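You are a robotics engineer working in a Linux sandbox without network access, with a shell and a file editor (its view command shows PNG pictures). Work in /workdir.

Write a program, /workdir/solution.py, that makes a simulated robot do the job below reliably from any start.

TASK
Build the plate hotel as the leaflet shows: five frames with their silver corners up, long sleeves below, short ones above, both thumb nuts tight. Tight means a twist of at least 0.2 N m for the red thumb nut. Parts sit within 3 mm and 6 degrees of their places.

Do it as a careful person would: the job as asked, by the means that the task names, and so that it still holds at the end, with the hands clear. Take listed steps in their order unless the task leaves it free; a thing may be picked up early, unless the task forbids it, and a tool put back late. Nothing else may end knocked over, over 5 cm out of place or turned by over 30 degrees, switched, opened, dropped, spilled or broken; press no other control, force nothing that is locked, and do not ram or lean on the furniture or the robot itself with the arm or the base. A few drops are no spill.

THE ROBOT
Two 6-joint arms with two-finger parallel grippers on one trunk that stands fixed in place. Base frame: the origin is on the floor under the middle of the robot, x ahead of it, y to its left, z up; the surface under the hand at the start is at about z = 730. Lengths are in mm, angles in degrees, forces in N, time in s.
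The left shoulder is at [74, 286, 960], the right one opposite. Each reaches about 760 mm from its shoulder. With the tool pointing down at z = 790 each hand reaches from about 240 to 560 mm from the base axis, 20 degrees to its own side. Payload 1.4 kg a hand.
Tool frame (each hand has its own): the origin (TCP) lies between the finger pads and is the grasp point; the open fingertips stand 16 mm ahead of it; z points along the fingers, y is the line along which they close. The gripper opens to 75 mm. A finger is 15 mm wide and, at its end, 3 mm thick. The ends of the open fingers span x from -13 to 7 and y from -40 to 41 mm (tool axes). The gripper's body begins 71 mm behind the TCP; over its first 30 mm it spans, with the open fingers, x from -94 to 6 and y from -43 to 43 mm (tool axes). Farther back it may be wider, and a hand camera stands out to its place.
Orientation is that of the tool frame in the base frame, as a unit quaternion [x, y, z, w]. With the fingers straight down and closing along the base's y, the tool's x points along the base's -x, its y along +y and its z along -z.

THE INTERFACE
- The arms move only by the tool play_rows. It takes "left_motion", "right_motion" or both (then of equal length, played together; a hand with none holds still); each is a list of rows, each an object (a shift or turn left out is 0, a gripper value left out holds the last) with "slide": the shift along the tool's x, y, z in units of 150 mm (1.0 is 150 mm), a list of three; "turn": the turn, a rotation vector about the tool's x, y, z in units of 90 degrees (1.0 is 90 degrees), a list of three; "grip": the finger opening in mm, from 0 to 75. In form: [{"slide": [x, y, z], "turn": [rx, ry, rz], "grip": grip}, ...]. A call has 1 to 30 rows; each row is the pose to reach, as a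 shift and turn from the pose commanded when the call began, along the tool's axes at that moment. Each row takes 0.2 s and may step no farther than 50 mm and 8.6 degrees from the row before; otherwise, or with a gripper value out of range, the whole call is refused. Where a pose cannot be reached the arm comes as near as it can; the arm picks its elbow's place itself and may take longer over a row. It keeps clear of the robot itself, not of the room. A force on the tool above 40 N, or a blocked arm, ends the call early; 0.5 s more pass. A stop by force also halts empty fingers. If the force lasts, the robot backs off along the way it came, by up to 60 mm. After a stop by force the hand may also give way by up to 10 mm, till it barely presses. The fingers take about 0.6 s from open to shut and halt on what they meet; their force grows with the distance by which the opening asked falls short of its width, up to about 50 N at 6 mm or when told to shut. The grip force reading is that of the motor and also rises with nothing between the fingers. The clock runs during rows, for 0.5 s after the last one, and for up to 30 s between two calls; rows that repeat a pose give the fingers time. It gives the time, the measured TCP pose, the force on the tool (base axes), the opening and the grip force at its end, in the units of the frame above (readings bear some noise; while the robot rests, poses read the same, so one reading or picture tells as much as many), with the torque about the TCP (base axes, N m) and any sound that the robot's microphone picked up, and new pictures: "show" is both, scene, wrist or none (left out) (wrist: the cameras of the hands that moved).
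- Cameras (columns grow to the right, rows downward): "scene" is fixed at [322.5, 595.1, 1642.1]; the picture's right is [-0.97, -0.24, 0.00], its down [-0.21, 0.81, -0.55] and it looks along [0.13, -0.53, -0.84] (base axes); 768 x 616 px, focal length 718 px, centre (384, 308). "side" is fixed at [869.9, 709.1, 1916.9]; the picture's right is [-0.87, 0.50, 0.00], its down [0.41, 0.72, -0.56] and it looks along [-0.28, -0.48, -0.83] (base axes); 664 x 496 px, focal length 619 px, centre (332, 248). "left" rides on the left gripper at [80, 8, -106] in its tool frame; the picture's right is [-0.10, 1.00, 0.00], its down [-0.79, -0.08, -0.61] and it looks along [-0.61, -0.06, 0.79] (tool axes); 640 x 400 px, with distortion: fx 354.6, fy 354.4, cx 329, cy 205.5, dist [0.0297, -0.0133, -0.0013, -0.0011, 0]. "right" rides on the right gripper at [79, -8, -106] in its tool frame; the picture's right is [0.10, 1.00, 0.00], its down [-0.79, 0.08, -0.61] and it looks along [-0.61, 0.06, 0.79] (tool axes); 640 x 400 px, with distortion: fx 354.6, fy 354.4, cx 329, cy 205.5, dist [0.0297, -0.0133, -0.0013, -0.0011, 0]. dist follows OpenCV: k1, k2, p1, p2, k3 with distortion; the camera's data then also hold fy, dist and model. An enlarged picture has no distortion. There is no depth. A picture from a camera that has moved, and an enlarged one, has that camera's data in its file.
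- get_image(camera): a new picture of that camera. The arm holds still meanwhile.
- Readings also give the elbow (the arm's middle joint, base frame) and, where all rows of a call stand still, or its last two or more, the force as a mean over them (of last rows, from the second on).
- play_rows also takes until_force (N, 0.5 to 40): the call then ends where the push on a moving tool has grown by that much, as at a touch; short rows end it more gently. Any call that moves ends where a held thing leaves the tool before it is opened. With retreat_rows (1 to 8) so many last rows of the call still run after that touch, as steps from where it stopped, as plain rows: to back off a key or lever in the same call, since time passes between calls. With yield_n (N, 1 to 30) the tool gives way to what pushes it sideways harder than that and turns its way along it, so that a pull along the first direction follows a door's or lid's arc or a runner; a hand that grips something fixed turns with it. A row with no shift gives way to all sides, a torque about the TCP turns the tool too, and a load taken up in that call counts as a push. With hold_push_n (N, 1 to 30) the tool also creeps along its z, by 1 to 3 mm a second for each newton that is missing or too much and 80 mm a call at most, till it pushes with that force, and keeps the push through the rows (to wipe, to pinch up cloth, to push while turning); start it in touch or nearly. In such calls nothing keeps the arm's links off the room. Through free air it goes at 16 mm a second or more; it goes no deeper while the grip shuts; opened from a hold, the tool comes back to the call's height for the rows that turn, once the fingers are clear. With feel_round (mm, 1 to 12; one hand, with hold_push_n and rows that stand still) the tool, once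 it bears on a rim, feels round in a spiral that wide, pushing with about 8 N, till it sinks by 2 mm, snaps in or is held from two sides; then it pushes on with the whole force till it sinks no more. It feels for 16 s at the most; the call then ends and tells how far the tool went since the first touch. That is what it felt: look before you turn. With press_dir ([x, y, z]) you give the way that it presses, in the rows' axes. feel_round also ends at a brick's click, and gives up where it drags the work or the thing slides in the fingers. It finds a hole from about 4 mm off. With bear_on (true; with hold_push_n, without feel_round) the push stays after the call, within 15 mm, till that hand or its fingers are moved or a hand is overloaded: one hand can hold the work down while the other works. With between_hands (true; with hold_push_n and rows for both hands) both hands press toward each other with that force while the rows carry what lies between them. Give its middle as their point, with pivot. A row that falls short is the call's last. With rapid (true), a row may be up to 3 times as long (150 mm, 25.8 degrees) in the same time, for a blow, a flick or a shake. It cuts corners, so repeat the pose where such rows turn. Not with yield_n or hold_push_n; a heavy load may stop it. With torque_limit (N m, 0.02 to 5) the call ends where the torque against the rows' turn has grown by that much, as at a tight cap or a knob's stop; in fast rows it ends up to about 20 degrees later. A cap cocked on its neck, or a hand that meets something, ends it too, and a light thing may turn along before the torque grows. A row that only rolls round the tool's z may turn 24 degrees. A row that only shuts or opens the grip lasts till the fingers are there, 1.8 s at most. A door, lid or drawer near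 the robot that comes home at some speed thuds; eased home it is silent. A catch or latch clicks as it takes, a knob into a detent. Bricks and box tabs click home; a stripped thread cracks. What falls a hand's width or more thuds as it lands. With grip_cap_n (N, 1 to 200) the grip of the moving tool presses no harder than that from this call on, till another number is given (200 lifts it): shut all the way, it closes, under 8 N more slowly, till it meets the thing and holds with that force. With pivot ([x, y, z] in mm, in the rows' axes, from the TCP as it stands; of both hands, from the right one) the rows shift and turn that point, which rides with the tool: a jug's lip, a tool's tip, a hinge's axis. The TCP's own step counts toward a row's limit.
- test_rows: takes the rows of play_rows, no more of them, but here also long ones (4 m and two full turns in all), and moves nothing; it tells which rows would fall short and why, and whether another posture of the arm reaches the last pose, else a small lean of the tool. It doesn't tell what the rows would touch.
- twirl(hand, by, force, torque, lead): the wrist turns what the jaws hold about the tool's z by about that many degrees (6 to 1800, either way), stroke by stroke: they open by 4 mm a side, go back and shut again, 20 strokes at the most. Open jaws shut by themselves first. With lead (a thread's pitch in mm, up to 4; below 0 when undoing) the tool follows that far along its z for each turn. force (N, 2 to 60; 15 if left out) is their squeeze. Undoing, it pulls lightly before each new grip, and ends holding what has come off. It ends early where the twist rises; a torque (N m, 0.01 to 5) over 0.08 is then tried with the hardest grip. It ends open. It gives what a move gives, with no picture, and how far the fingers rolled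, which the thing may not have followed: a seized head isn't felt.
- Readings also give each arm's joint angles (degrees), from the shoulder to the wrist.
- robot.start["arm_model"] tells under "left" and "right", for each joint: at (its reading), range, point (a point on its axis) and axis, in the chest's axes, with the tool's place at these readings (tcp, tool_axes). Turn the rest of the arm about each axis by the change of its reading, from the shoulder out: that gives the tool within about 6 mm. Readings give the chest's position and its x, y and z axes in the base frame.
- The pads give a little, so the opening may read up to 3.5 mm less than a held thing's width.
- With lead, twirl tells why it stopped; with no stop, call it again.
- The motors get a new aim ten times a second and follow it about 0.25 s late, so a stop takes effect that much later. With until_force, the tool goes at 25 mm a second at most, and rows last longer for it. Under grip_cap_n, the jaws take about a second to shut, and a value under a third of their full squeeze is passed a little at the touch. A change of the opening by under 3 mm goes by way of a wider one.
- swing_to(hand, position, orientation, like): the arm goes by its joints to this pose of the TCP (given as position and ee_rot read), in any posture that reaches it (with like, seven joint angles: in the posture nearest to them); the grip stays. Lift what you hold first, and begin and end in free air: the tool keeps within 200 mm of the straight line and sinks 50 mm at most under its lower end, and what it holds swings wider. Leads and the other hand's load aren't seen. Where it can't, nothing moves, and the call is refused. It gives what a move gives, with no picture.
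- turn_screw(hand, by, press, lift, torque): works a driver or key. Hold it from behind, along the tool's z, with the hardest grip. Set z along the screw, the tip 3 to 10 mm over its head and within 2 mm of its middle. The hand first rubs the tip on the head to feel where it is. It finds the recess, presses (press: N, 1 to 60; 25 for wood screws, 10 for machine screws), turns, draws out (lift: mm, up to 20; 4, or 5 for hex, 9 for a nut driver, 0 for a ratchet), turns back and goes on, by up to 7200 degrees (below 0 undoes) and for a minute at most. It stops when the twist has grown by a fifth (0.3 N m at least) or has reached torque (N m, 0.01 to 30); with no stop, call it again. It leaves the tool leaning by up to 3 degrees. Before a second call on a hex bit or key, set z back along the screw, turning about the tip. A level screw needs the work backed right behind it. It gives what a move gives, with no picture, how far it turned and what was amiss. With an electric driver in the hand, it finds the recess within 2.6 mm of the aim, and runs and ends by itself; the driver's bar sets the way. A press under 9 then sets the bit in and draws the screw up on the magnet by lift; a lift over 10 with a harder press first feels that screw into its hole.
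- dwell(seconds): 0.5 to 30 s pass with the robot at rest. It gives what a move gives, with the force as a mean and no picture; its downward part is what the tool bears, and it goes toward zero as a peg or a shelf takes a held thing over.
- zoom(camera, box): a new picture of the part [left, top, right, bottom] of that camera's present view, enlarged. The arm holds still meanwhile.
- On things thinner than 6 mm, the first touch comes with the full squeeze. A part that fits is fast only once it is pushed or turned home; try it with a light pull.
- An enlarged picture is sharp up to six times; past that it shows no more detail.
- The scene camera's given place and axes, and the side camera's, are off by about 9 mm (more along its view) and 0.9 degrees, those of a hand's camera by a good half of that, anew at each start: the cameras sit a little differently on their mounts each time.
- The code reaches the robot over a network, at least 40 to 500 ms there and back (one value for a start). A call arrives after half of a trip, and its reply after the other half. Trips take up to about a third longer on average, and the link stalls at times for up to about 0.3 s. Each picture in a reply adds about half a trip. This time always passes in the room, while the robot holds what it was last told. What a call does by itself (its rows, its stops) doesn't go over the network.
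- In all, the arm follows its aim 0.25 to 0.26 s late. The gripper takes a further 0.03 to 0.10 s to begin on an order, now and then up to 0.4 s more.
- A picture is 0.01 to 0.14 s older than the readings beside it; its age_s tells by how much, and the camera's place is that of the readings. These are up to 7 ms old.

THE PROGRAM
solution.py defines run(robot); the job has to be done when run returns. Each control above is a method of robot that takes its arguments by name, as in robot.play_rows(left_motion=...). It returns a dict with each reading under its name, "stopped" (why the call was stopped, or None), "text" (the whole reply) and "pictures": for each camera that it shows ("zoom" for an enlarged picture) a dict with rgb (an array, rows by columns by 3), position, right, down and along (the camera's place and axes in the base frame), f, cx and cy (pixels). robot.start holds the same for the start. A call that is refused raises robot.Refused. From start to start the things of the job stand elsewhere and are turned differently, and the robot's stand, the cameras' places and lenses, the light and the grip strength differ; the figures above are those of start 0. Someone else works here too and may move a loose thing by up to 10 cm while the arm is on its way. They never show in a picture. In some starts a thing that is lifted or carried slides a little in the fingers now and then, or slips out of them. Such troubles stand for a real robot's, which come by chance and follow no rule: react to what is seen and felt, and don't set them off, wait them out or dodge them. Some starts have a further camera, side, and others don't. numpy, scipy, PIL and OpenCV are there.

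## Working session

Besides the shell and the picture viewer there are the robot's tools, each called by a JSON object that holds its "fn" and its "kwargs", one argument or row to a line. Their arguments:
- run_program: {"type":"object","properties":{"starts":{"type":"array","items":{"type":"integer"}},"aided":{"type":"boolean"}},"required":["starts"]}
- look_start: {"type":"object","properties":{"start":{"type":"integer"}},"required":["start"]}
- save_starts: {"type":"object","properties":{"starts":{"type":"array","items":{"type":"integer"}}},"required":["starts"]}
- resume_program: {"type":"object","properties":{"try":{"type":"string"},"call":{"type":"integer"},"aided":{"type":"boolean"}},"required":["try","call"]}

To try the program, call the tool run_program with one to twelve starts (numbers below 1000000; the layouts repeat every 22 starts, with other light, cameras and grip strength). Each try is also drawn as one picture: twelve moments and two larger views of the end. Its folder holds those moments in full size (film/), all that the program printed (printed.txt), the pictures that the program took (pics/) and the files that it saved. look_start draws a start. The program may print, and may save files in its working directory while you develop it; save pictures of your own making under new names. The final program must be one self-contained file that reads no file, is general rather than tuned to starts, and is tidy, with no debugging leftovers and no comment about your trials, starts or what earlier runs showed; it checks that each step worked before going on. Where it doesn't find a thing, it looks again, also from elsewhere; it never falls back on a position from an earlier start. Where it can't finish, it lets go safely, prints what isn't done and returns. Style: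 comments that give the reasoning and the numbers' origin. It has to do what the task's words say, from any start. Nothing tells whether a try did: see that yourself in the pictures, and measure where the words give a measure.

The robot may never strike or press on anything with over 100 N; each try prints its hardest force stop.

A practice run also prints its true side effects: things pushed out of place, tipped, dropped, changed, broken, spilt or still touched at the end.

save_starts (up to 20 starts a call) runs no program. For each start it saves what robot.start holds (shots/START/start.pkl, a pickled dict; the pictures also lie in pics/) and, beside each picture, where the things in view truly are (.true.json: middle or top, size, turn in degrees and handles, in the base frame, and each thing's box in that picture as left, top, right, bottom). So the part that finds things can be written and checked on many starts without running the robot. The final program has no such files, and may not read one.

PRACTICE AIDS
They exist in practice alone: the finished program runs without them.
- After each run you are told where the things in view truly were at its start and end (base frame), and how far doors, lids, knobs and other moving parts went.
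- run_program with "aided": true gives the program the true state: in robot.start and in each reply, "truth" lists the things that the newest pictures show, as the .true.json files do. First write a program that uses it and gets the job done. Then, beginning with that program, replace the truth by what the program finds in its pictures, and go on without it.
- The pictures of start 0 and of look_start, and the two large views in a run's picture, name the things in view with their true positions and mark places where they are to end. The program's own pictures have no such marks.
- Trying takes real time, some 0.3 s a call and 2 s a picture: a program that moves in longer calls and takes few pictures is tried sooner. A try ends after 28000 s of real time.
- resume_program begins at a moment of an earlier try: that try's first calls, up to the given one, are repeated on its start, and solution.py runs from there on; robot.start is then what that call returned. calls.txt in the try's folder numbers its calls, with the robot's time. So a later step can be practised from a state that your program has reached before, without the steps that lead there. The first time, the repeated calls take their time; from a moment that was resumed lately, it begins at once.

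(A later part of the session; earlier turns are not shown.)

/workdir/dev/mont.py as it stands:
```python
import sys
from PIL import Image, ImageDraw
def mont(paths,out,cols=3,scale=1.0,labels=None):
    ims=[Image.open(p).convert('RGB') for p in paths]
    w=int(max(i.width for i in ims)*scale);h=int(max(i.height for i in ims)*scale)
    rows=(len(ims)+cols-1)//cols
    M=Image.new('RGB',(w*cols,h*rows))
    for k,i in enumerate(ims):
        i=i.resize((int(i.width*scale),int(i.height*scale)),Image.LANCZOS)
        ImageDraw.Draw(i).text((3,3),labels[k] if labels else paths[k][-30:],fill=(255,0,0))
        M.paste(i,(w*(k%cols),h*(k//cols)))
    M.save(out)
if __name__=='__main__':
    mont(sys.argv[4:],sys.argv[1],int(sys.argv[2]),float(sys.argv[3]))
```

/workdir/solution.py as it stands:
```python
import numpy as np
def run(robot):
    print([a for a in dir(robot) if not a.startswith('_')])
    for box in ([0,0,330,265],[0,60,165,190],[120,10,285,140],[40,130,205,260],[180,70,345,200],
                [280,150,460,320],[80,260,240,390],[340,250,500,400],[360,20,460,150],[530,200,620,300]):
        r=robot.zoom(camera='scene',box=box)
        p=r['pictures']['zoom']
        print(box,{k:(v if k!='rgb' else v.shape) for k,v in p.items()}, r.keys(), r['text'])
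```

View /workdir/dev/m1.png

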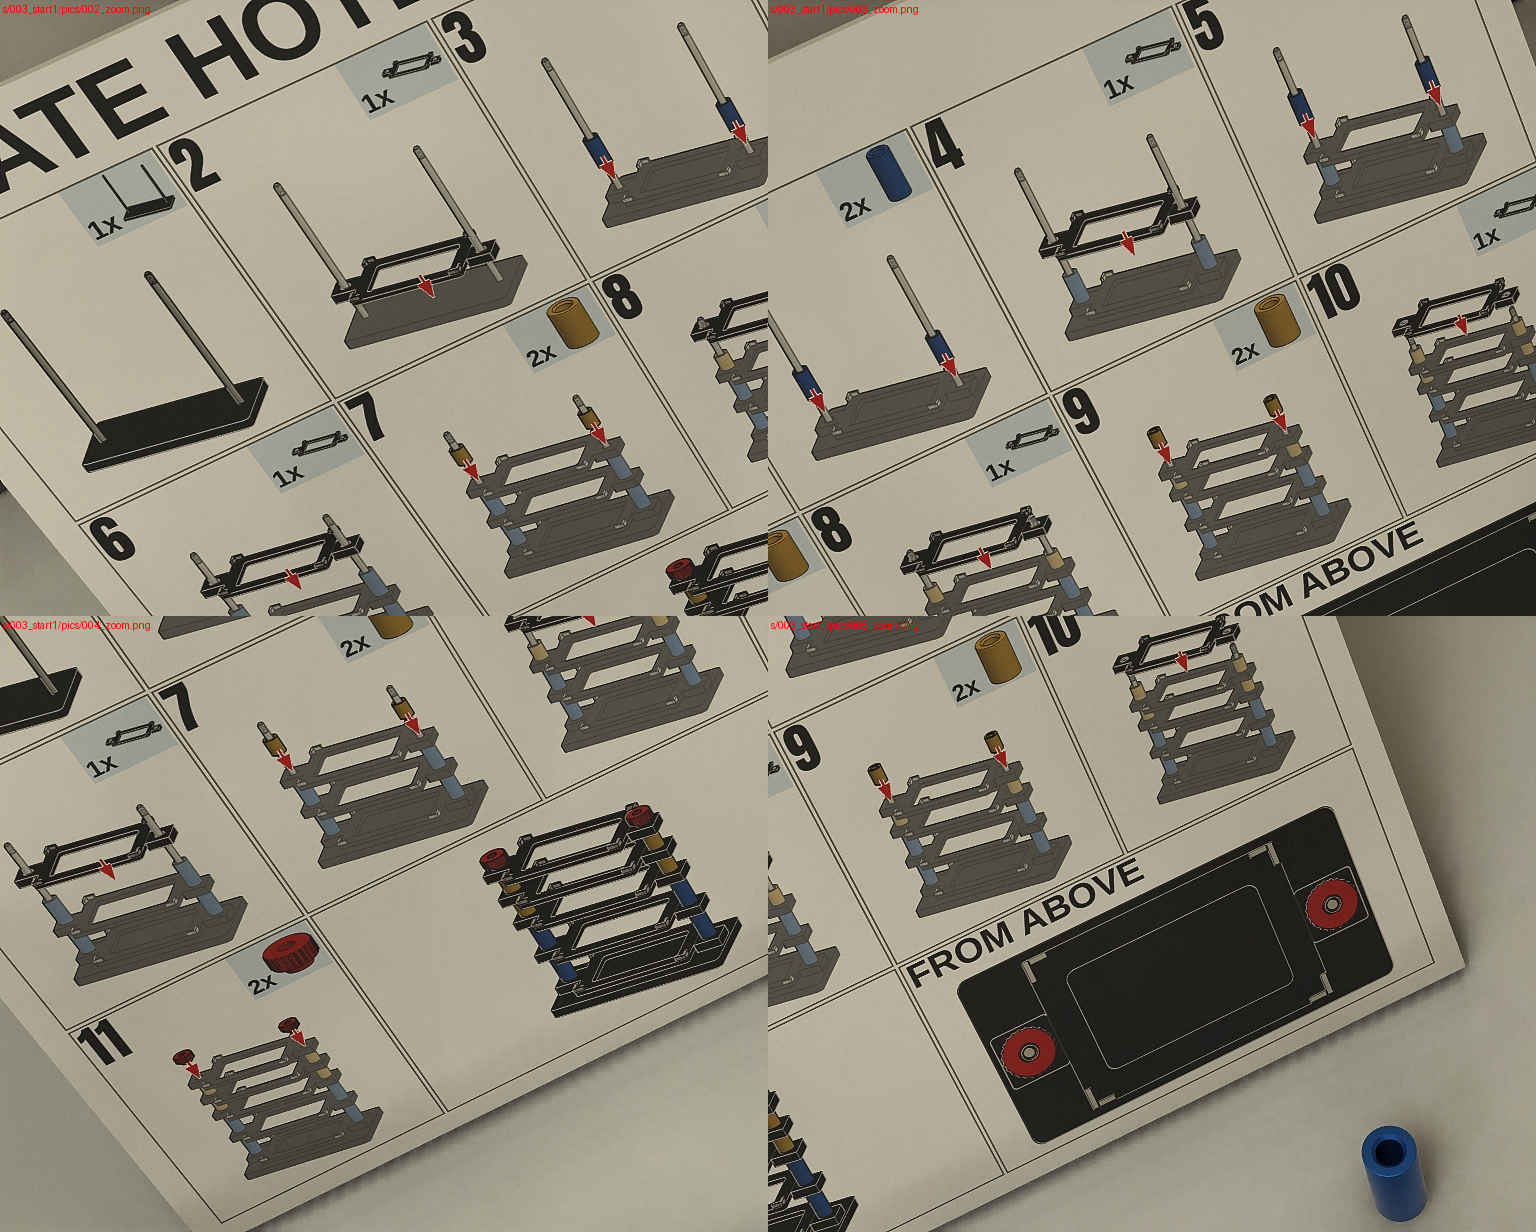

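View /workdir/dev/m2.png

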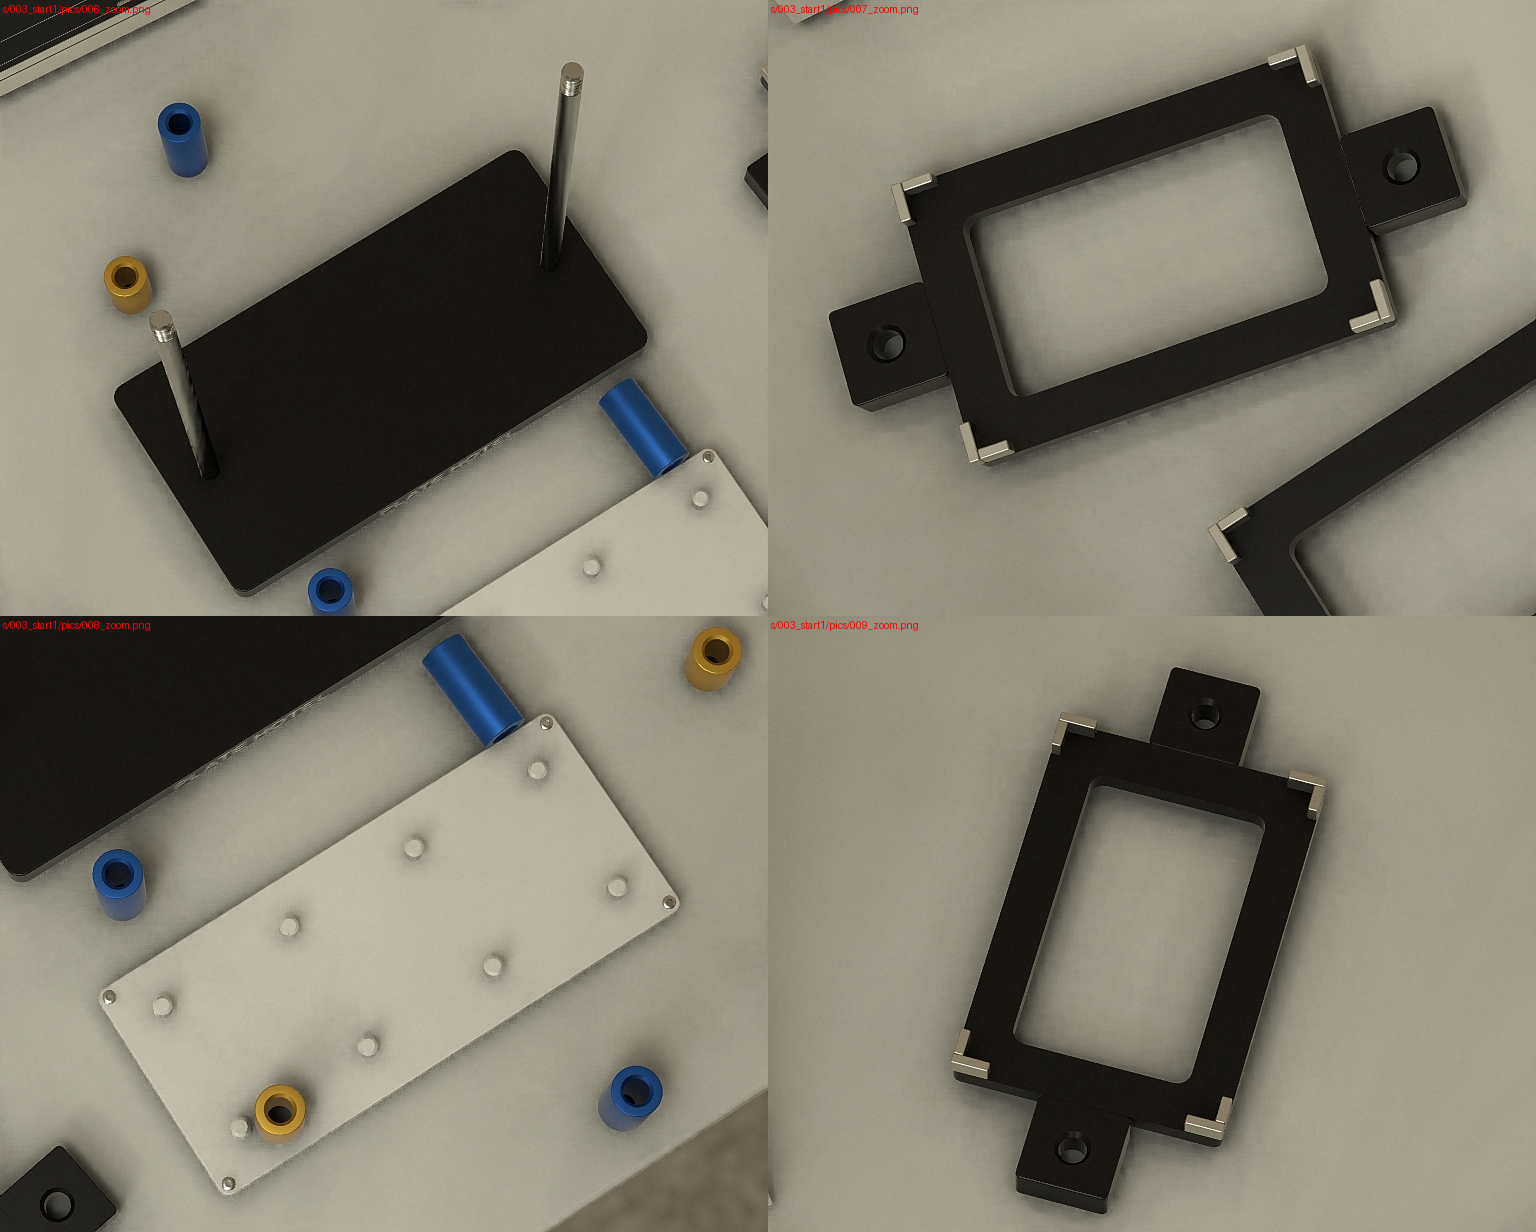

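```bash
cd /workdir
cat > dev/kin.py <<'E'
import numpy as np, pickle
from scipy.spatial.transform import Rotation as Rot
d=pickle.load(open('/workdir/shots/0/start.pkl','rb'))
def rv(v): return Rot.from_rotvec(v).as_matrix()
class Kin:
    def __init__(s,start,side):
        m=start['arm_model'][side]; k=[0,1,3,4,5,6]
        A=np.array(start['chest axes']).T; c=np.array(start['chest position'])
        s.q0=np.radians(np.array(m['at'])[k]); s.lim=np.radians(np.array(m['range'])[k])
        s.pt=np.array(m['point'])[k]@A.T+c; s.ax=np.array(m['axis'])[k]@A.T
        s.ax/=np.linalg.norm(s.ax,axis=1)[:,None]
        s.p0=A@np.array(m['tcp'])+c; s.R0=Rot.from_matrix(A@np.array(m['tool_axes']).T).as_matrix()
    def fk(s,q,full=False):
        R=np.eye(3);t=np.zeros(3);P=[];A=[]
        for i in range(6):
            P.append(R@s.pt[i]+t);A.append(R@s.ax[i])
            Ri=rv(s.ax[i]*(q[i]-s.q0[i])); t=t+R@(s.pt[i]-Ri@s.pt[i]); R=R@Ri
        p=R@s.p0+t
        return (p,R@s.R0,np.array(P),np.array(A)) if full else (p,R@s.R0)
if __name__=='__main__':
    np.set_printoptions(precision=1,suppress=True)
    for st in (0,1,2):
      d=pickle.load(open(f'/workdir/shots/{st}/start.pkl','rb'))
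      print(d['chest position'],d['chest axes'])
      for side in ('left','right'):
        K=Kin(d,side)
        for q in ([0,0,90,0,90,0],[0,90,175,0,90,0]):
            p,R,P,A=K.fk(np.radians(q),True)
            print(side,q,p,np.round(R.T,3).tolist(),P.round(1).tolist(),A.round(2).tolist())
        print(K.fk(K.q0)[0],d[side+'_position'])
E
python3 dev/kin.py; python3 - <<'E'
import pickle,numpy as np
for s in range(40):
    d=pickle.load(open(f'/workdir/shots/{s}/start.pkl','rb'))
    p=d['pictures']
    print(s,d['left_position'],d['right_position'],d['chest position'],p['scene']['position'],p['scene']['f'],p['side']['position'],p['side']['f'],p['left']['f'],p['left']['dist'][:2],p['right']['f'])
E
```

```text
[-0.1, 0.2, 960.1] [[1.0, -0.0004, 0.0], [0.0004, 1.0, 0.0], [0.0, 0.0, 1.0]]
left [0, 0, 90, 0, 90, 0] [ 565.4  300.  1240.1] [[-0.0, -0.0, -1.0], [0.0, 1.0, -0.0], [1.0, -0.0, -0.0]] [[60.0, 300.2, 919.2], [80.0, 300.2, 960.1], [80.1, 300.1, 1224.1], [325.0, 300.1, 1284.1], [399.0, 300.0, 1323.5], [434.3, 300.0, 1284.1]] [[0.0, 0.0, -1.0], [0.0, 1.0, 0.0], [0.0, 1.0, -0.0], [0.0, 1.0, -0.0], [-0.0, 0.0, 1.0], [-1.0, 0.0, -0.0]]
left [0, 90, 175, 0, 90, 0] [-138.1  300.2  901.8] [[-0.087, 0.0, 0.996], [0.0, 1.0, -0.0], [-0.996, 0.0, -0.087]] [[60.0, 300.2, 919.2], [80.0, 300.2, 960.1], [344.0, 300.0, 960.1], [105.2, 300.2, 878.9], [34.9, 300.2, 833.2], [-3.7, 300.2, 869.4]] [[0.0, 0.0, -1.0], [0.0, 1.0, 0.0], [0.0, 1.0, -0.0], [0.0, 1.0, -0.0], [0.09, -0.0, -1.0], [1.0, -0.0, 0.09]]
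[268.6  52.  954.7] [268.6, 51.8, 954.7]
right [0, 0, 90, 0, 90, 0] [ 565.1 -300.1 1240.1] [[0.0, -0.0, -1.0], [0.001, 1.0, -0.0], [1.0, -0.001, 0.0]] [[59.8, -299.8, 919.2], [79.8, -299.8, 960.1], [79.8, -299.8, 1224.1], [324.8, -299.9, 1284.2], [398.8, -300.0, 1323.6], [434.1, -300.0, 1284.1]] [[0.0, 0.0, 1.0], [0.0, 1.0, 0.0], [0.0, 1.0, -0.0], [0.0, 1.0, -0.0], [0.0, -0.0, -1.0], [1.0, -0.0, 0.0]]
right [0, 90, 175, 0, 90, 0] [-138.3 -299.7  901.9] [[-0.087, -0.0, 0.996], [0.001, 1.0, 0.0], [-0.996, 0.001, -0.087]] [[59.8, -299.8, 919.2], [79.8, -299.8, 960.1], [343.8, -300.0, 960.1], [104.9, -299.8, 878.9], [34.6, -299.8, 833.2], [-4.0, -299.8, 869.5]] [[0.0, 0.0, 1.0], [0.0, 1.0, 0.0], [0.0, 1.0, 0.0], [0.0, 1.0, -0.0], [-0.09, 0.0, 1.0], [-1.0, 0.0, -0.09]]
[ 313.  -239.6  981.5] [313.0, -239.8, 981.4]
[-0.1, -0.0, 960.0] [[1.0, -0.0004, 0.0], [0.0004, 1.0, 0.0], [0.0, 0.0, 1.0]]
left [0, 0, 90, 0, 90, 0] [ 565.3  299.8 1240. ] [[-0.0, 0.0, -1.0], [0.0, 1.0, 0.0], [1.0, -0.0, -0.0]] [[60.0, 300.0, 919.1], [80.0, 299.9, 960.0], [80.0, 299.9, 1224.0], [325.0, 299.9, 1284.0], [399.0, 299.8, 1323.5], [434.3, 299.8, 1283.9]] [[0.0, 0.0, -1.0], [0.0, 1.0, 0.0], [0.0, 1.0, -0.0], [0.0, 1.0, 0.0], [0.0, -0.0, 1.0], [-1.0, 0.0, 0.0]]
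left [0, 90, 175, 0, 90, 0] [-138.   300.1  901.8] [[-0.087, 0.0, 0.996], [0.0, 1.0, -0.0], [-0.996, 0.0, -0.087]] [[60.0, 300.0, 919.1], [80.0, 299.9, 960.0], [344.0, 299.8, 960.0], [105.2, 299.9, 878.9], [34.9, 300.0, 833.1], [-3.7, 300.0, 869.4]] [[0.0, 0.0, -1.0], [0.0, 1.0, 0.0], [0.0, 1.0, 0.0], [0.0, 1.0, 0.0], [0.09, -0.0, -1.0], [1.0, -0.0, 0.09]]
[341.8 500.7 954.9] [341.9, 500.4, 954.7]
right [0, 0, 90, 0, 90, 0] [ 565.1 -300.2 1240. ] [[-0.0, -0.0, -1.0], [0.0, 1.0, -0.0], [1.0, -0.0, -0.0]] [[59.8, -300.0, 919.1], [79.7, -300.0, 960.0], [79.8, -300.0, 1224.0], [324.8, -300.0, 1284.0], [398.8, -300.1, 1323.6], [434.1, -300.2, 1284.0]] [[0.0, 0.0, 1.0], [0.0, 1.0, 0.0], [0.0, 1.0, -0.0], [0.0, 1.0, -0.0], [0.0, -0.0, -1.0], [1.0, -0.0, -0.0]]
right [0, 90, 175, 0, 90, 0] [-138.3 -299.9  901.6] [[-0.087, -0.0, 0.996], [0.0, 1.0, 0.0], [-0.996, 0.0, -0.087]] [[59.8, -300.0, 919.1], [79.7, -300.0, 960.0], [343.7, -300.1, 959.9], [104.9, -300.0, 878.8], [34.6, -300.0, 832.9], [-4.0, -300.0, 869.2]] [[0.0, 0.0, 1.0], [0.0, 1.0, 0.0], [0.0, 1.0, -0.0], [0.0, 1.0, 0.0], [-0.09, 0.0, 1.0], [-1.0, 0.0, -0.09]]
[ 286.5 -169.5 1012.3] [286.4, -169.5, 1012.3]
[0.1, -0.1, 959.9] [[1.0, -0.0004, 0.0], [0.0004, 1.0, 0.0], [0.0, 0.0, 1.0]]
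left [0, 0, 90, 0, 90, 0] [ 565.5  299.7 1240. ] [[0.0, -0.0, -1.0], [0.0, 1.0, -0.0], [1.0, -0.0, 0.0]] [[60.2, 299.9, 919.0], [80.2, 299.8, 959.9], [80.2, 299.9, 1223.9], [325.2, 299.8, 1283.9], [399.2, 299.7, 1323.4], [434.5, 299.7, 1283.9]] [[0.0, 0.0, -1.0], [0.0, 1.0, 0.0], [0.0, 1.0, 0.0], [0.0, 1.0, -0.0], [-0.0, 0.0, 1.0], [-1.0, 0.0, -0.0]]
left [0, 90, 175, 0, 90, 0] [-137.8  300.   901.7] [[-0.087, 0.0, 0.996], [0.0, 1.0, 0.0], [-0.996, 0.0, -0.087]] [[60.2, 299.9, 919.0], [80.2, 299.8, 959.9], [344.2, 299.8, 959.9], [105.4, 299.9, 878.8], [35.1, 299.9, 833.0], [-3.5, 299.9, 869.2]] [[0.0, 0.0, -1.0], [0.0, 1.0, 0.0], [0.0, 1.0, -0.0], [0.0, 1.0, 0.0], [0.09, -0.0, -1.0], [1.0, -0.0, 0.09]]
[314.6 102.3 954.6] [314.6, 102.5, 954.9]
right [0, 0, 90, 0, 90, 0] [ 565.2 -300.3 1239.9] [[-0.0, -0.0, -1.0], [0.0, 1.0, -0.0], [1.0, -0.0, -0.0]] [[60.0, -300.1, 919.0], [80.0, -300.1, 959.9], [80.0, -300.1, 1223.9], [325.0, -300.3, 1283.9], [398.9, -300.2, 1323.4], [434.3, -300.2, 1283.9]] [[0.0, 0.0, 1.0], [0.0, 1.0, 0.0], [0.0, 1.0, -0.0], [0.0, 1.0, -0.0], [-0.0, 0.0, -1.0], [1.0, -0.0, -0.0]]
right [0, 90, 175, 0, 90, 0] [-138.1 -300.   901.7] [[-0.087, 0.0, 0.996], [0.0, 1.0, 0.0], [-0.996, 0.0, -0.087]] [[60.0, -300.1, 919.0], [80.0, -300.1, 959.9], [344.0, -300.2, 959.9], [105.1, -300.2, 878.8], [34.9, -300.1, 833.0], [-3.8, -300.0, 869.3]] [[0.0, 0.0, 1.0], [0.0, 1.0, 0.0], [0.0, 1.0, -0.0], [0.0, 1.0, -0.0], [-0.09, 0.0, 1.0], [-1.0, 0.0, -0.09]]
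[ 285.7 -172.7  987.9] [285.5, -172.6, 987.9]
0 [268.6, 51.8, 954.7] [313.0, -239.8, 981.4] [-0.1, 0.2, 960.1] [ 322.5  595.1 1642.1] 718.0 [ 869.9  709.1 1916.9] 619.2 354.6 [ 0.0297 -0.0133] 354.6
1 [341.9, 500.4, 954.7] [286.4, -169.5, 1012.3] [-0.1, -0.0, 960.0] [ 268.7  202.6 1805.8] 727.9 [ 745.2  788.4 1423.4] 517.0 354.6 [ 0.0297 -0.0133] 354.6
2 [314.6, 102.5, 954.9] [285.5, -172.6, 987.9] [0.1, -0.1, 959.9] [ 321.7  171.9 1850.5] 739.5 [ 676.8  597.4 1637.4] 512.6 354.6 [ 0.0297 -0.0133] 354.6
3 [263.0, 68.3, 988.5] [369.2, -281.0, 953.8] [-0.1, 0.2, 960.2] [ 221.3   50.7 1815.9] 672.1 [ 623.3  765.4 1900.4] 659.7 354.6 [ 0.0297 -0.0133] 354.6
4 [297.3, 400.8, 952.2] [286.0, -270.1, 953.0] [-0.1, -0.0, 960.1] [3.252e+02 3.000e-01 1.819e+03] 732.6 [ 660.   697.1 1449.9] 512.8 354.6 [ 0.0297 -0.0133] 354.6
5 [269.2, 45.9, 956.3] [289.6, -268.1, 1024.4] [-0.3, -0.2, 959.9] [ 260.3   31.1 1837.1] 668.5 [ 473.5  833.  1357.6] 608.5 354.6 [ 0.0297 -0.0133] 354.6
6 [280.4, 431.9, 998.9] [331.3, -212.6, 953.6] [0.1, 0.0, 959.9] [  17.9  134.1 1819.2] 747.4 [ 510.6  676.7 1629.7] 526.0 354.6 [ 0.0297 -0.0133] 354.6
7 [309.1, 120.7, 954.2] [250.4, -104.1, 1016.0] [-0.1, -0.0, 960.0] [ 816.4 -116.3 1777.1] 743.2 [ 204.   641.  1521.9] 677.7 354.6 [ 0.0297 -0.0133] 354.6
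8 [287.4, 429.3, 1001.1] [324.7, -223.3, 954.6] [-0.0, 0.1, 960.0] [ 503.2   93.8 1860.2] 646.9 [ 278.1  644.2 1586.7] 535.4 354.6 [ 0.0297 -0.0133] 354.6
9 [307.0, 123.1, 954.3] [329.5, -216.0, 953.5] [-0.1, 0.1, 960.0] [ 318.4  -47.4 1844. ] 682.7 [ -70.1  769.4 1226.1] 546.2 354.6 [ 0.0297 -0.0133] 354.6
10 [321.7, 78.5, 955.3] [330.3, -214.8, 953.7] [0.1, -0.0, 959.9] [ 758.1   39.2 2146.5] 842.5 [ 104.2 1009.1 1576.8] 681.4 354.6 [ 0.0297 -0.0133] 354.6
11 [260.4, 80.1, 981.4] [303.8, -136.2, 953.8] [0.1, -0.1, 959.9] [ 623.8  627.4 1563.9] 697.6 [  64.5  613.9 1981.2] 681.4 354.6 [ 0.0297 -0.0133] 354.6
12 [318.3, 93.0, 955.5] [345.0, -191.6, 954.8] [0.1, 0.1, 960.1] [ 220.   822.3 1416.3] 765.1 [ 871.4  743.3 1415.5] 538.2 354.6 [ 0.0297 -0.0133] 354.6
13 [307.2, 376.9, 953.3] [339.4, -397.1, 955.0] [-0.1, 0.1, 960.1] [ 216.1  -16.6 1846.6] 718.3 [ -67.9  527.7 1981.3] 681.4 354.6 [ 0.0297 -0.0133] 354.6
14 [269.9, 39.4, 976.4] [325.6, -221.7, 1004.1] [0.0, 0.0, 960.1] [ 341.7  769.8 1457.1] 741.7 [-294.  1245.5 1790.8] 681.4 354.6 [ 0.0297 -0.0133] 354.6
15 [264.7, 58.2, 957.0] [318.0, -233.2, 980.3] [-0.0, 0.2, 959.9] [ 200.1  -29.7 2151.9] 799.8 [ 348.1  752.1 1473.1] 554.4 354.6 [ 0.0297 -0.0133] 354.6
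16 [344.2, 498.2, 955.6] [326.2, -221.5, 954.5] [0.1, 0.1, 960.2] [ 121.9  304.3 2126.5] 846.2 [ 676.   628.3 1613.7] 506.1 354.6 [ 0.0297 -0.0133] 354.6
17 [269.6, 43.6, 990.9] [337.5, -201.1, 981.8] [-0.0, -0.1, 959.9] [  87.9  359.3 2138.8] 801.9 [ 677.   518.4 1671.7] 544.2 354.6 [ 0.0297 -0.0133] 354.6
18 [340.2, 200.7, 980.0] [306.1, -126.6, 954.1] [0.1, -0.0, 959.8] [ 110.9  149.2 1779.2] 829.8 [ 582.7  789.  1449.5] 567.6 354.6 [ 0.0297 -0.0133] 354.6
19 [271.9, 11.4, 957.0] [289.5, -268.5, 1023.0] [-0.1, -0.2, 960.0] [ 725.1 -300.3 2115.7] 838.1 [ 156.6  978.8 1538.9] 681.4 354.6 [ 0.0297 -0.0133] 354.6
20 [294.3, 409.9, 993.4] [321.6, -228.5, 953.5] [0.0, 0.0, 960.1] [ 674.3   18.7 1814.9] 744.4 [ 301.7  564.6 1610.4] 601.6 354.6 [ 0.0297 -0.0133] 354.6
21 [311.3, 119.0, 954.6] [306.1, -131.3, 1012.4] [0.1, -0.1, 959.8] [  92.2   25.3 1794. ] 762.1 [ 274.8  915.6 1832.3] 681.4 354.6 [ 0.0297 -0.0133] 354.6
22 [266.7, 63.6, 954.6] [348.5, -262.2, 954.9] [0.1, -0.1, 959.8] [ 281.9  143.7 1819. ] 663.0 [ 306.4  812.8 1397.4] 600.5 354.6 [ 0.0297 -0.0133] 354.6
23 [306.7, 132.7, 955.1] [333.3, -211.0, 992.8] [0.0, -0.0, 960.0] [ 628.7   20.4 1839.2] 637.3 [ 204.5  690.5 1553. ] 631.0 354.6 [ 0.0297 -0.0133] 354.6
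24 [252.7, 101.0, 1018.2] [350.2, -182.1, 953.8] [0.0, 0.1, 959.9] [ 257.7   76.9 1851. ] 764.9 [  46.7  751.2 1369.4] 668.4 354.6 [ 0.0297 -0.0133] 354.6
25 [289.4, 414.6, 952.9] [359.6, -242.0, 954.0] [0.0, -0.0, 960.0] [ 158.2  113.7 1786.7] 625.0 [ 535.5  649.7 1553.8] 496.9 354.6 [ 0.0297 -0.0133] 354.6
26 [297.0, 400.5, 952.2] [307.0, -246.8, 1010.2] [0.0, 0.1, 960.1] [ 600.7 -220.2 1812.8] 633.7 [ 336.8  636.4 1522.9] 559.7 354.6 [ 0.0297 -0.0133] 354.6
27 [267.6, 54.1, 956.2] [291.7, -265.4, 1011.7] [0.1, -0.1, 960.1] [ 655.   -14.3 1817.2] 676.4 [-625.   905.3 1896.4] 681.4 354.6 [ 0.0297 -0.0133] 354.6
28 [281.4, 432.2, 952.5] [352.3, -174.5, 953.9] [0.0, -0.2, 959.9] [  45.2  121.7 1830.9] 734.3 [ 138.2  863.6 1915.7] 681.4 354.6 [ 0.0297 -0.0133] 354.6
29 [309.5, 119.5, 954.4] [300.2, -143.7, 983.2] [-0.2, -0.0, 960.0] [ 578.4  -84.8 1840.2] 661.1 [ -34.6  898.4 1659.6] 681.4 354.6 [ 0.0297 -0.0133] 354.6
30 [282.9, 426.4, 972.9] [358.9, -232.0, 955.1] [-0.1, -0.2, 960.0] [ 285.1   55.2 1845.4] 690.2 [ 829.8  465.8 1665.6] 437.3 354.6 [ 0.0297 -0.0133] 354.6
31 [313.3, 104.7, 954.6] [355.5, -168.0, 953.9] [0.0, 0.2, 960.0] [  72.6  -78.6 1793.8] 742.1 [ 173.4  699.2 1510.6] 567.6 354.6 [ 0.0297 -0.0133] 354.6
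32 [288.0, 419.2, 951.3] [343.3, -241.6, 953.7] [-0.1, 0.1, 960.0] [ 242.9   80.7 1807.1] 669.2 [ 871.5  530.2 1486.2] 501.4 354.6 [ 0.0297 -0.0133] 354.6
33 [263.9, 67.3, 998.4] [341.3, -195.8, 953.7] [-0.0, -0.1, 960.2] [ 248.9  279.4 1796.1] 669.3 [  82.1 1018.  1585.3] 681.4 354.6 [ 0.0297 -0.0133] 354.6
34 [255.3, 91.7, 1014.4] [349.4, -182.8, 954.9] [-0.1, 0.0, 960.1] [ 105.5   98.3 1843.4] 792.4 [ 178.9  669.4 1594.2] 654.2 354.6 [ 0.0297 -0.0133] 354.6
35 [270.9, 13.3, 958.0] [336.2, -306.4, 955.0] [-0.1, 0.0, 959.9] [  74.1  278.2 2095.6] 846.2 [ 393.3  660.6 1501.9] 595.8 354.6 [ 0.0297 -0.0133] 354.6
36 [264.9, 55.4, 956.9] [339.1, -200.3, 953.5] [-0.0, 0.2, 959.9] [  47.6  -19.7 2142.2] 846.2 [ 446.6  637.  1616.8] 550.8 354.6 [ 0.0297 -0.0133] 354.6
37 [318.7, 106.7, 954.5] [356.6, -166.1, 954.9] [-0.0, -0.1, 959.9] [ 675.6  632.9 1582.4] 663.4 [  79.6  827.1 1822.1] 681.4 354.6 [ 0.0297 -0.0133] 354.6
38 [311.5, 113.0, 955.1] [293.8, -156.0, 1005.8] [0.1, -0.0, 960.1] [ 707.2   29.2 1794.8] 701.2 [ -75.   814.9 2274. ] 681.4 354.6 [ 0.0297 -0.0133] 354.6
39 [322.3, 87.9, 954.6] [362.7, -211.3, 954.0] [-0.1, -0.0, 960.1] [ 152.9   31.5 1856.4] 743.1 [ 738.6  447.6 1696.9] 445.5 354.6 [ 0.0297 -0.0133] 354.6
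```

```bash
cd /workdir; cat > dev/lib0.py <<'E'
import time, pickle, os
import numpy as np
from scipy.spatial.transform import Rotation as Rot
np.set_printoptions(precision=2,suppress=True,linewidth=200)
def rv(v): return Rot.from_rotvec(v).as_matrix()
def lg(R): return Rot.from_matrix(R).as_rotvec()
def Rz(a): return rv([0,0,np.radians(a)])
def Ry(a): return rv([0,np.radians(a),0])
def Rx(a): return rv([np.radians(a),0,0])
DOWN=np.diag([-1.,1,-1])
class Kin:
    def __init__(s,start,side):
        m=start['arm_model'][side]; k=[0,1,3,4,5,6]
        A=np.array(start['chest axes']).T; c=np.array(start['chest position'])
        s.q0=np.radians(np.array(m['at'])[k]); s.lim=np.radians(np.array(m['range'])[k])
        s.pt=np.array(m['point'])[k]@A.T+c; s.ax=np.array(m['axis'])[k]@A.T
        s.ax/=np.linalg.norm(s.ax,axis=1)[:,None]
        s.p0=A@np.array(m['tcp'])+c; s.R0=Rot.from_matrix(A@np.array(m['tool_axes']).T).as_matrix()
    def fk(s,q,full=False):
        R=np.eye(3);t=np.zeros(3);P=[];A=[]
        for i in range(6):
            P.append(R@s.pt[i]+t);A.append(R@s.ax[i])
            Ri=rv(s.ax[i]*(q[i]-s.q0[i])); t=t+R@(s.pt[i]-Ri@s.pt[i]); R=R@Ri
        p=R@s.p0+t
        return (p,R@s.R0,np.array(P),np.array(A)) if full else (p,R@s.R0)
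    def jac(s,q):
        p,R,P,A=s.fk(q,True)
        return np.vstack([np.cross(A,p-P).T,A.T])
    def ik(s,p,R,q):
        q=q.copy()
        for _ in range(30):
            pp,RR=s.fk(q); e=np.r_[p-pp,200*lg(R@RR.T)]
            if np.linalg.norm(e)<1e-3: break
            J=s.jac(q); J[3:]*=200
            dq=np.linalg.solve(J.T@J+4*np.eye(6),J.T@e); q+=dq*min(1,.4/np.abs(dq).max())
        return q
def pose(r,side): return np.array(r[side+'_position']),Rot.from_quat(r[side+'_ee_rot']).as_matrix()
def joints(r,side): return np.radians(np.array(r[side+'_joint angles'])[[0,1,3,4,5,6]])
def aim(side,p,tilt=0,roll=0,yaw=None):
    b=np.array([60,300 if side=='left' else -300])
    if yaw is None: yaw=np.degrees(np.arctan2(p[1]-b[1],p[0]-b[0]))
    return np.array(p,float),Rz(yaw)@Ry(-tilt)@DOWN@Rz(roll)
class Arm:
    def __init__(s,robot,side,start=None):
        s.robot=robot;s.side=side;s.r=robot.start
        s.K=Kin(start or robot.start,side); s.cp,s.cR=pose(s.r,side)
    def swing(s,p,R):
        s.r=s.robot.swing_to(hand=s.side,position=[float(x) for x in p],orientation=[float(x) for x in Rot.from_matrix(R).as_quat()])
        s.cp,s.cR=np.array(p,float),R
        return s.r
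    def go(s,p,R=None,grip=None,step=40,astep=8,hold=0,**kw):
        R=s.cR if R is None else R
        d=s.cR.T@(p-s.cp); w=lg(s.cR.T@R)
        n=int(max(1,np.ceil(np.linalg.norm(d)/step),np.ceil(np.degrees(np.linalg.norm(w))/astep)))
        if n+hold>30:
            s.go((s.cp+p)/2,s.cR@rv(w/2),grip,step,astep,0,**kw); return s.go(p,R,grip,step,astep,hold,**kw)
        rows=[{'slide':list(map(float,d*min(k,n)/n/150)),'turn':list(map(float,w*min(k,n)/n/(np.pi/2)))} for k in range(1,n+hold+1)]
        if grip is not None:
            for x in rows: x['grip']=grip
        s.r=s.robot.play_rows(**{s.side+'_motion':rows},**kw)
        s.cp,s.cR=np.array(p,float),R
        return s.r
    def show(s,tag=''):
        p,R=pose(s.r,s.side); q=s.K.ik(p,R,joints(s.r,s.side)); qc=s.K.ik(s.cp,s.cR,q)
        print(tag,'t=%.1f'%s.r['t'],'p',p,'err',p-s.cp,'rot',np.degrees(lg(R@s.cR.T)),'q',np.degrees(q).round(0),'dq',np.degrees(q-qc),'F',s.r[s.side+'_ft_force'],s.r[s.side+'_wrist_torque'],s.r['stopped'] or '')
E
cat > dev/e1.py <<'E'
def run(robot):
    print(os.getcwd(),os.path.exists('/workdir/dev'),os.cpu_count())
    log=[]
    T=time.time()
    L=Arm(robot,'left');R=Arm(robot,'right')
    for A,sg in ((L,1),(R,-1)):
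        A.swing(*aim(A.side,[330,sg*300,950]));A.show('swing')
        print(A.r['text'])
        for p,tilt,roll in [([400,280,900],0,0),([400,280,830],0,0),([450,280,830],0,0),([400,280,830],0,0),([400,330,830],0,0),([400,280,830],0,0),
                            ([450,280,850],0,80),([450,280,850],0,-80),([550,280,850],20,0),([640,280,850],45,0),([500,100,1000],35,0),([380,100,900],0,0),([330,330,950],0,0)]:
            p=[p[0],sg*p[1],p[2]]
            t0=time.time()
            r=A.go(*aim(A.side,p,tilt,roll*sg),show='wrist');A.show('%.1f'%(time.time()-t0))
            log.append((A.side,A.cp,A.cR,r))
        for k in range(12):
            A.go(A.cp+np.array([1.,0,0])*(1 if k<6 else -1));A.show('x')
        for k in range(8):
            A.go(A.cp+np.array([0,1.,0])*(1 if k<4 else -1));A.show('y')
        r=robot.dwell(seconds=3);A.r=r;A.show('dwell')
    pickle.dump(log,open('log.pkl','wb'))
    print('real',time.time()-T)
E
cat dev/lib0.py dev/e1.py > solution.py
```

```text
(no output)
```

{"fn": "run_program", "kwargs": {
  "starts": [4],
  "aided": true
}}

```text
start 4: the program ran to its end; ended at 91 s after 70 calls; force stops 0; side effects: none; picture: runs/004_start4/film.png
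truly, at the start (base frame, mm): hotel base middle [602.0, -1.0, 837.0], turned -86.0 degrees; plate frame middle [676.0, 243.0, 739.0], turned -90.0 degrees; long sleeve middle [751.0, -75.0, 750.0], turned -103.0 degrees; long sleeve middle [430.0, -89.0, 756.0], turned 31.0 degrees; plate frame middle [757.0, -284.0, 739.0], turned -18.0 degrees; long sleeve middle [380.0, 93.0, 750.0], turned -137.0 degrees; long sleeve middle [449.0, -155.0, 750.0], turned 46.0 degrees; plate frame middle [561.0, 256.0, 739.0], turned -92.0 degrees; short sleeve middle [457.0, -275.0, 742.0], turned -122.0 degrees; short sleeve middle [385.0, -281.0, 742.0], turned -75.0 degrees; plate frame middle [565.0, -283.0, 739.0], turned -94.0 degrees; short sleeve middle [692.0, 3.0, 742.0], turned 121.0 degrees; short sleeve middle [645.0, -146.0, 742.0], turned -125.0 degrees; plate frame middle [427.0, 279.0, 739.0], turned -83.0 degrees; red thumb nut middle [509.0, -457.0, 738.0], turned -170.0 degrees; red thumb nut middle [406.0, -329.0, 738.0], turned -130.0 degrees
truly, at the end (base frame, mm): hotel base middle [602.0, -1.0, 837.0], turned -86.0 degrees; plate frame middle [676.0, 243.0, 739.0], turned -90.0 degrees; long sleeve middle [751.0, -75.0, 750.0], turned -103.0 degrees; long sleeve middle [430.0, -89.0, 756.0], turned 31.0 degrees; plate frame middle [757.0, -284.0, 739.0], turned -18.0 degrees; long sleeve middle [380.0, 93.0, 750.0], turned -137.0 degrees; long sleeve middle [449.0, -155.0, 750.0], turned 46.0 degrees; plate frame middle [561.0, 256.0, 739.0], turned -92.0 degrees; short sleeve middle [457.0, -275.0, 742.0], turned -122.0 degrees; short sleeve middle [385.0, -281.0, 742.0], turned -75.0 degrees; plate frame middle [565.0, -283.0, 739.0], turned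 -94.0 degrees; short sleeve middle [692.0, 3.0, 742.0], turned 121.0 degrees; short sleeve middle [645.0, -146.0, 742.0], turned -125.0 degrees; plate frame middle [427.0, 279.0, 739.0], turned -83.0 degrees; red thumb nut middle [509.0, -457.0, 738.0], turned -170.0 degrees; red thumb nut middle [406.0, -329.0, 738.0], turned -130.0 degrees
[-0.57  0.03 -0.31] q [ -6.  11. 101.  69.  91.   0.] dq [-0.23  0.13  0.62 -0.78  0.57  0.09] F [-0.4, -0.1, -0.2] [0.01, -0.03, 0.0] 
x t=79.0 p [ 333.  -332.7  946.6] err [ 1.  -2.7 -3.4] rot [-0.57  0.03 -0.31] q [ -6.  11. 101.  69.  91.   0.] dq [-0.21  0.34  0.37 -0.74  0.57  0.1 ] F [0.3, -0.4, 0.0] [-0.05, -0.01, -0.01] 
x t=79.8 p [ 333.  -332.5  946.6] err [ 2.  -2.5 -3.4] rot [-0.57  0.03 -0.31] q [ -6.  11. 101.  69.  91.   0.] dq [-0.15  0.55  0.12 -0.7   0.57  0.16] F [1.6, 0.0, -1.0] [-0.02, -0.01, -0.02] 
x t=80.6 p [ 332.8 -332.6  946.6] err [ 2.8 -2.6 -3.4] rot [-0.57  0.03 -0.31] q [ -6.  11. 101.  69.  91.   0.] dq [-0.15  0.73 -0.09 -0.67  0.57  0.16] F [1.2, -0.4, 0.6] [-0.02, -0.01, -0.01] 
y t=81.5 p [ 332.8 -332.4  946.6] err [ 2.8 -3.4 -3.4] rot [-0.57  0.03 -0.31] q [ -6.  11. 101.  69.  91.   0.] dq [-0.3   0.74 -0.11 -0.67  0.57  0.01] F [1.4, -0.9, 0.1] [0.0, -0.01, 0.0] 
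y t=82.3 p [ 333.3 -331.5  946.6] err [ 3.3 -3.5 -3.4] rot [-0.57  0.03 -0.08] q [ -6.  11. 100.  69.  91.   0.] dq [-0.28  0.85 -0.24 -0.64  0.57 -0.19] F [2.7, 0.0, -0.4] [-0.05, -0.02, 0.0] 
y t=83.1 p [ 333.3 -331.4  946.6] err [ 3.3 -4.4 -3.4] rot [-0.57  0.03 -0.08] q [ -6.  11. 100.  69.  91.   0.] dq [-0.44  0.87 -0.26 -0.64  0.57 -0.36] F [2.9, -0.9, 0.0] [-0.04, -0.02, -0.01] 
y t=84.0 p [ 333.1 -330.1  946.6] err [ 3.1 -4.1 -3.4] rot [-0.57  0.03  0.27] q [ -6.  11. 101.  69.  91.   0.] dq [-0.34  0.82 -0.2  -0.65  0.57 -0.61] F [2.1, 0.3, 0.4] [0.0, -0.03, 0.03] 
y t=84.8 p [ 333.  -330.1  946.6] err [ 3.  -3.1 -3.4] rot [-0.57  0.03  0.27] q [ -6.  11. 101.  69.  91.   0.] dq [-0.16  0.78 -0.15 -0.66  0.57 -0.43] F [2.9, -0.8, 0.5] [-0.04, -0.01, -0.01] 
y t=85.6 p [ 332.9 -330.4  946.6] err [ 2.9 -2.4 -3.4] rot [-0.57  0.03  0.15] q [ -6.  11. 101.  69.  91.   0.] dq [-0.06  0.74 -0.11 -0.67  0.57 -0.21] F [2.7, -0.3, 0.3] [-0.04, 0.01, 0.0] 
y t=86.4 p [ 333.  -330.7  946.6] err [ 3.  -1.7 -3.4] rot [-0.57  0.03  0.03] q [ -6.  11. 101.  69.  91.   0.] dq [ 0.06  0.75 -0.11 -0.66  0.57  0.03] F [1.9, 1.0, 0.3] [0.0, -0.01, -0.01] 
y t=87.3 p [ 333.  -331.5  946.6] err [ 3.  -1.5 -3.4] rot [-0.57  0.03 -0.08] q [ -6.  11. 101.  69.  91.   0.] dq [ 0.08  0.74 -0.11 -0.67  0.57  0.16] F [1.7, -0.2, -0.7] [-0.03, 0.01, 0.03] 
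dwell t=90.9 p [ 332.9 -331.5  946.6] err [ 2.9 -1.5 -3.4] rot [-0.57  0.03 -0.08] q [ -6.  11. 101.  69.  91.   0.] dq [ 0.08  0.72 -0.08 -0.67  0.57  0.16] F [2.2, -0.9, -0.1] [-0.07, -0.02, -0.03] 
real 108.51949763298035
```

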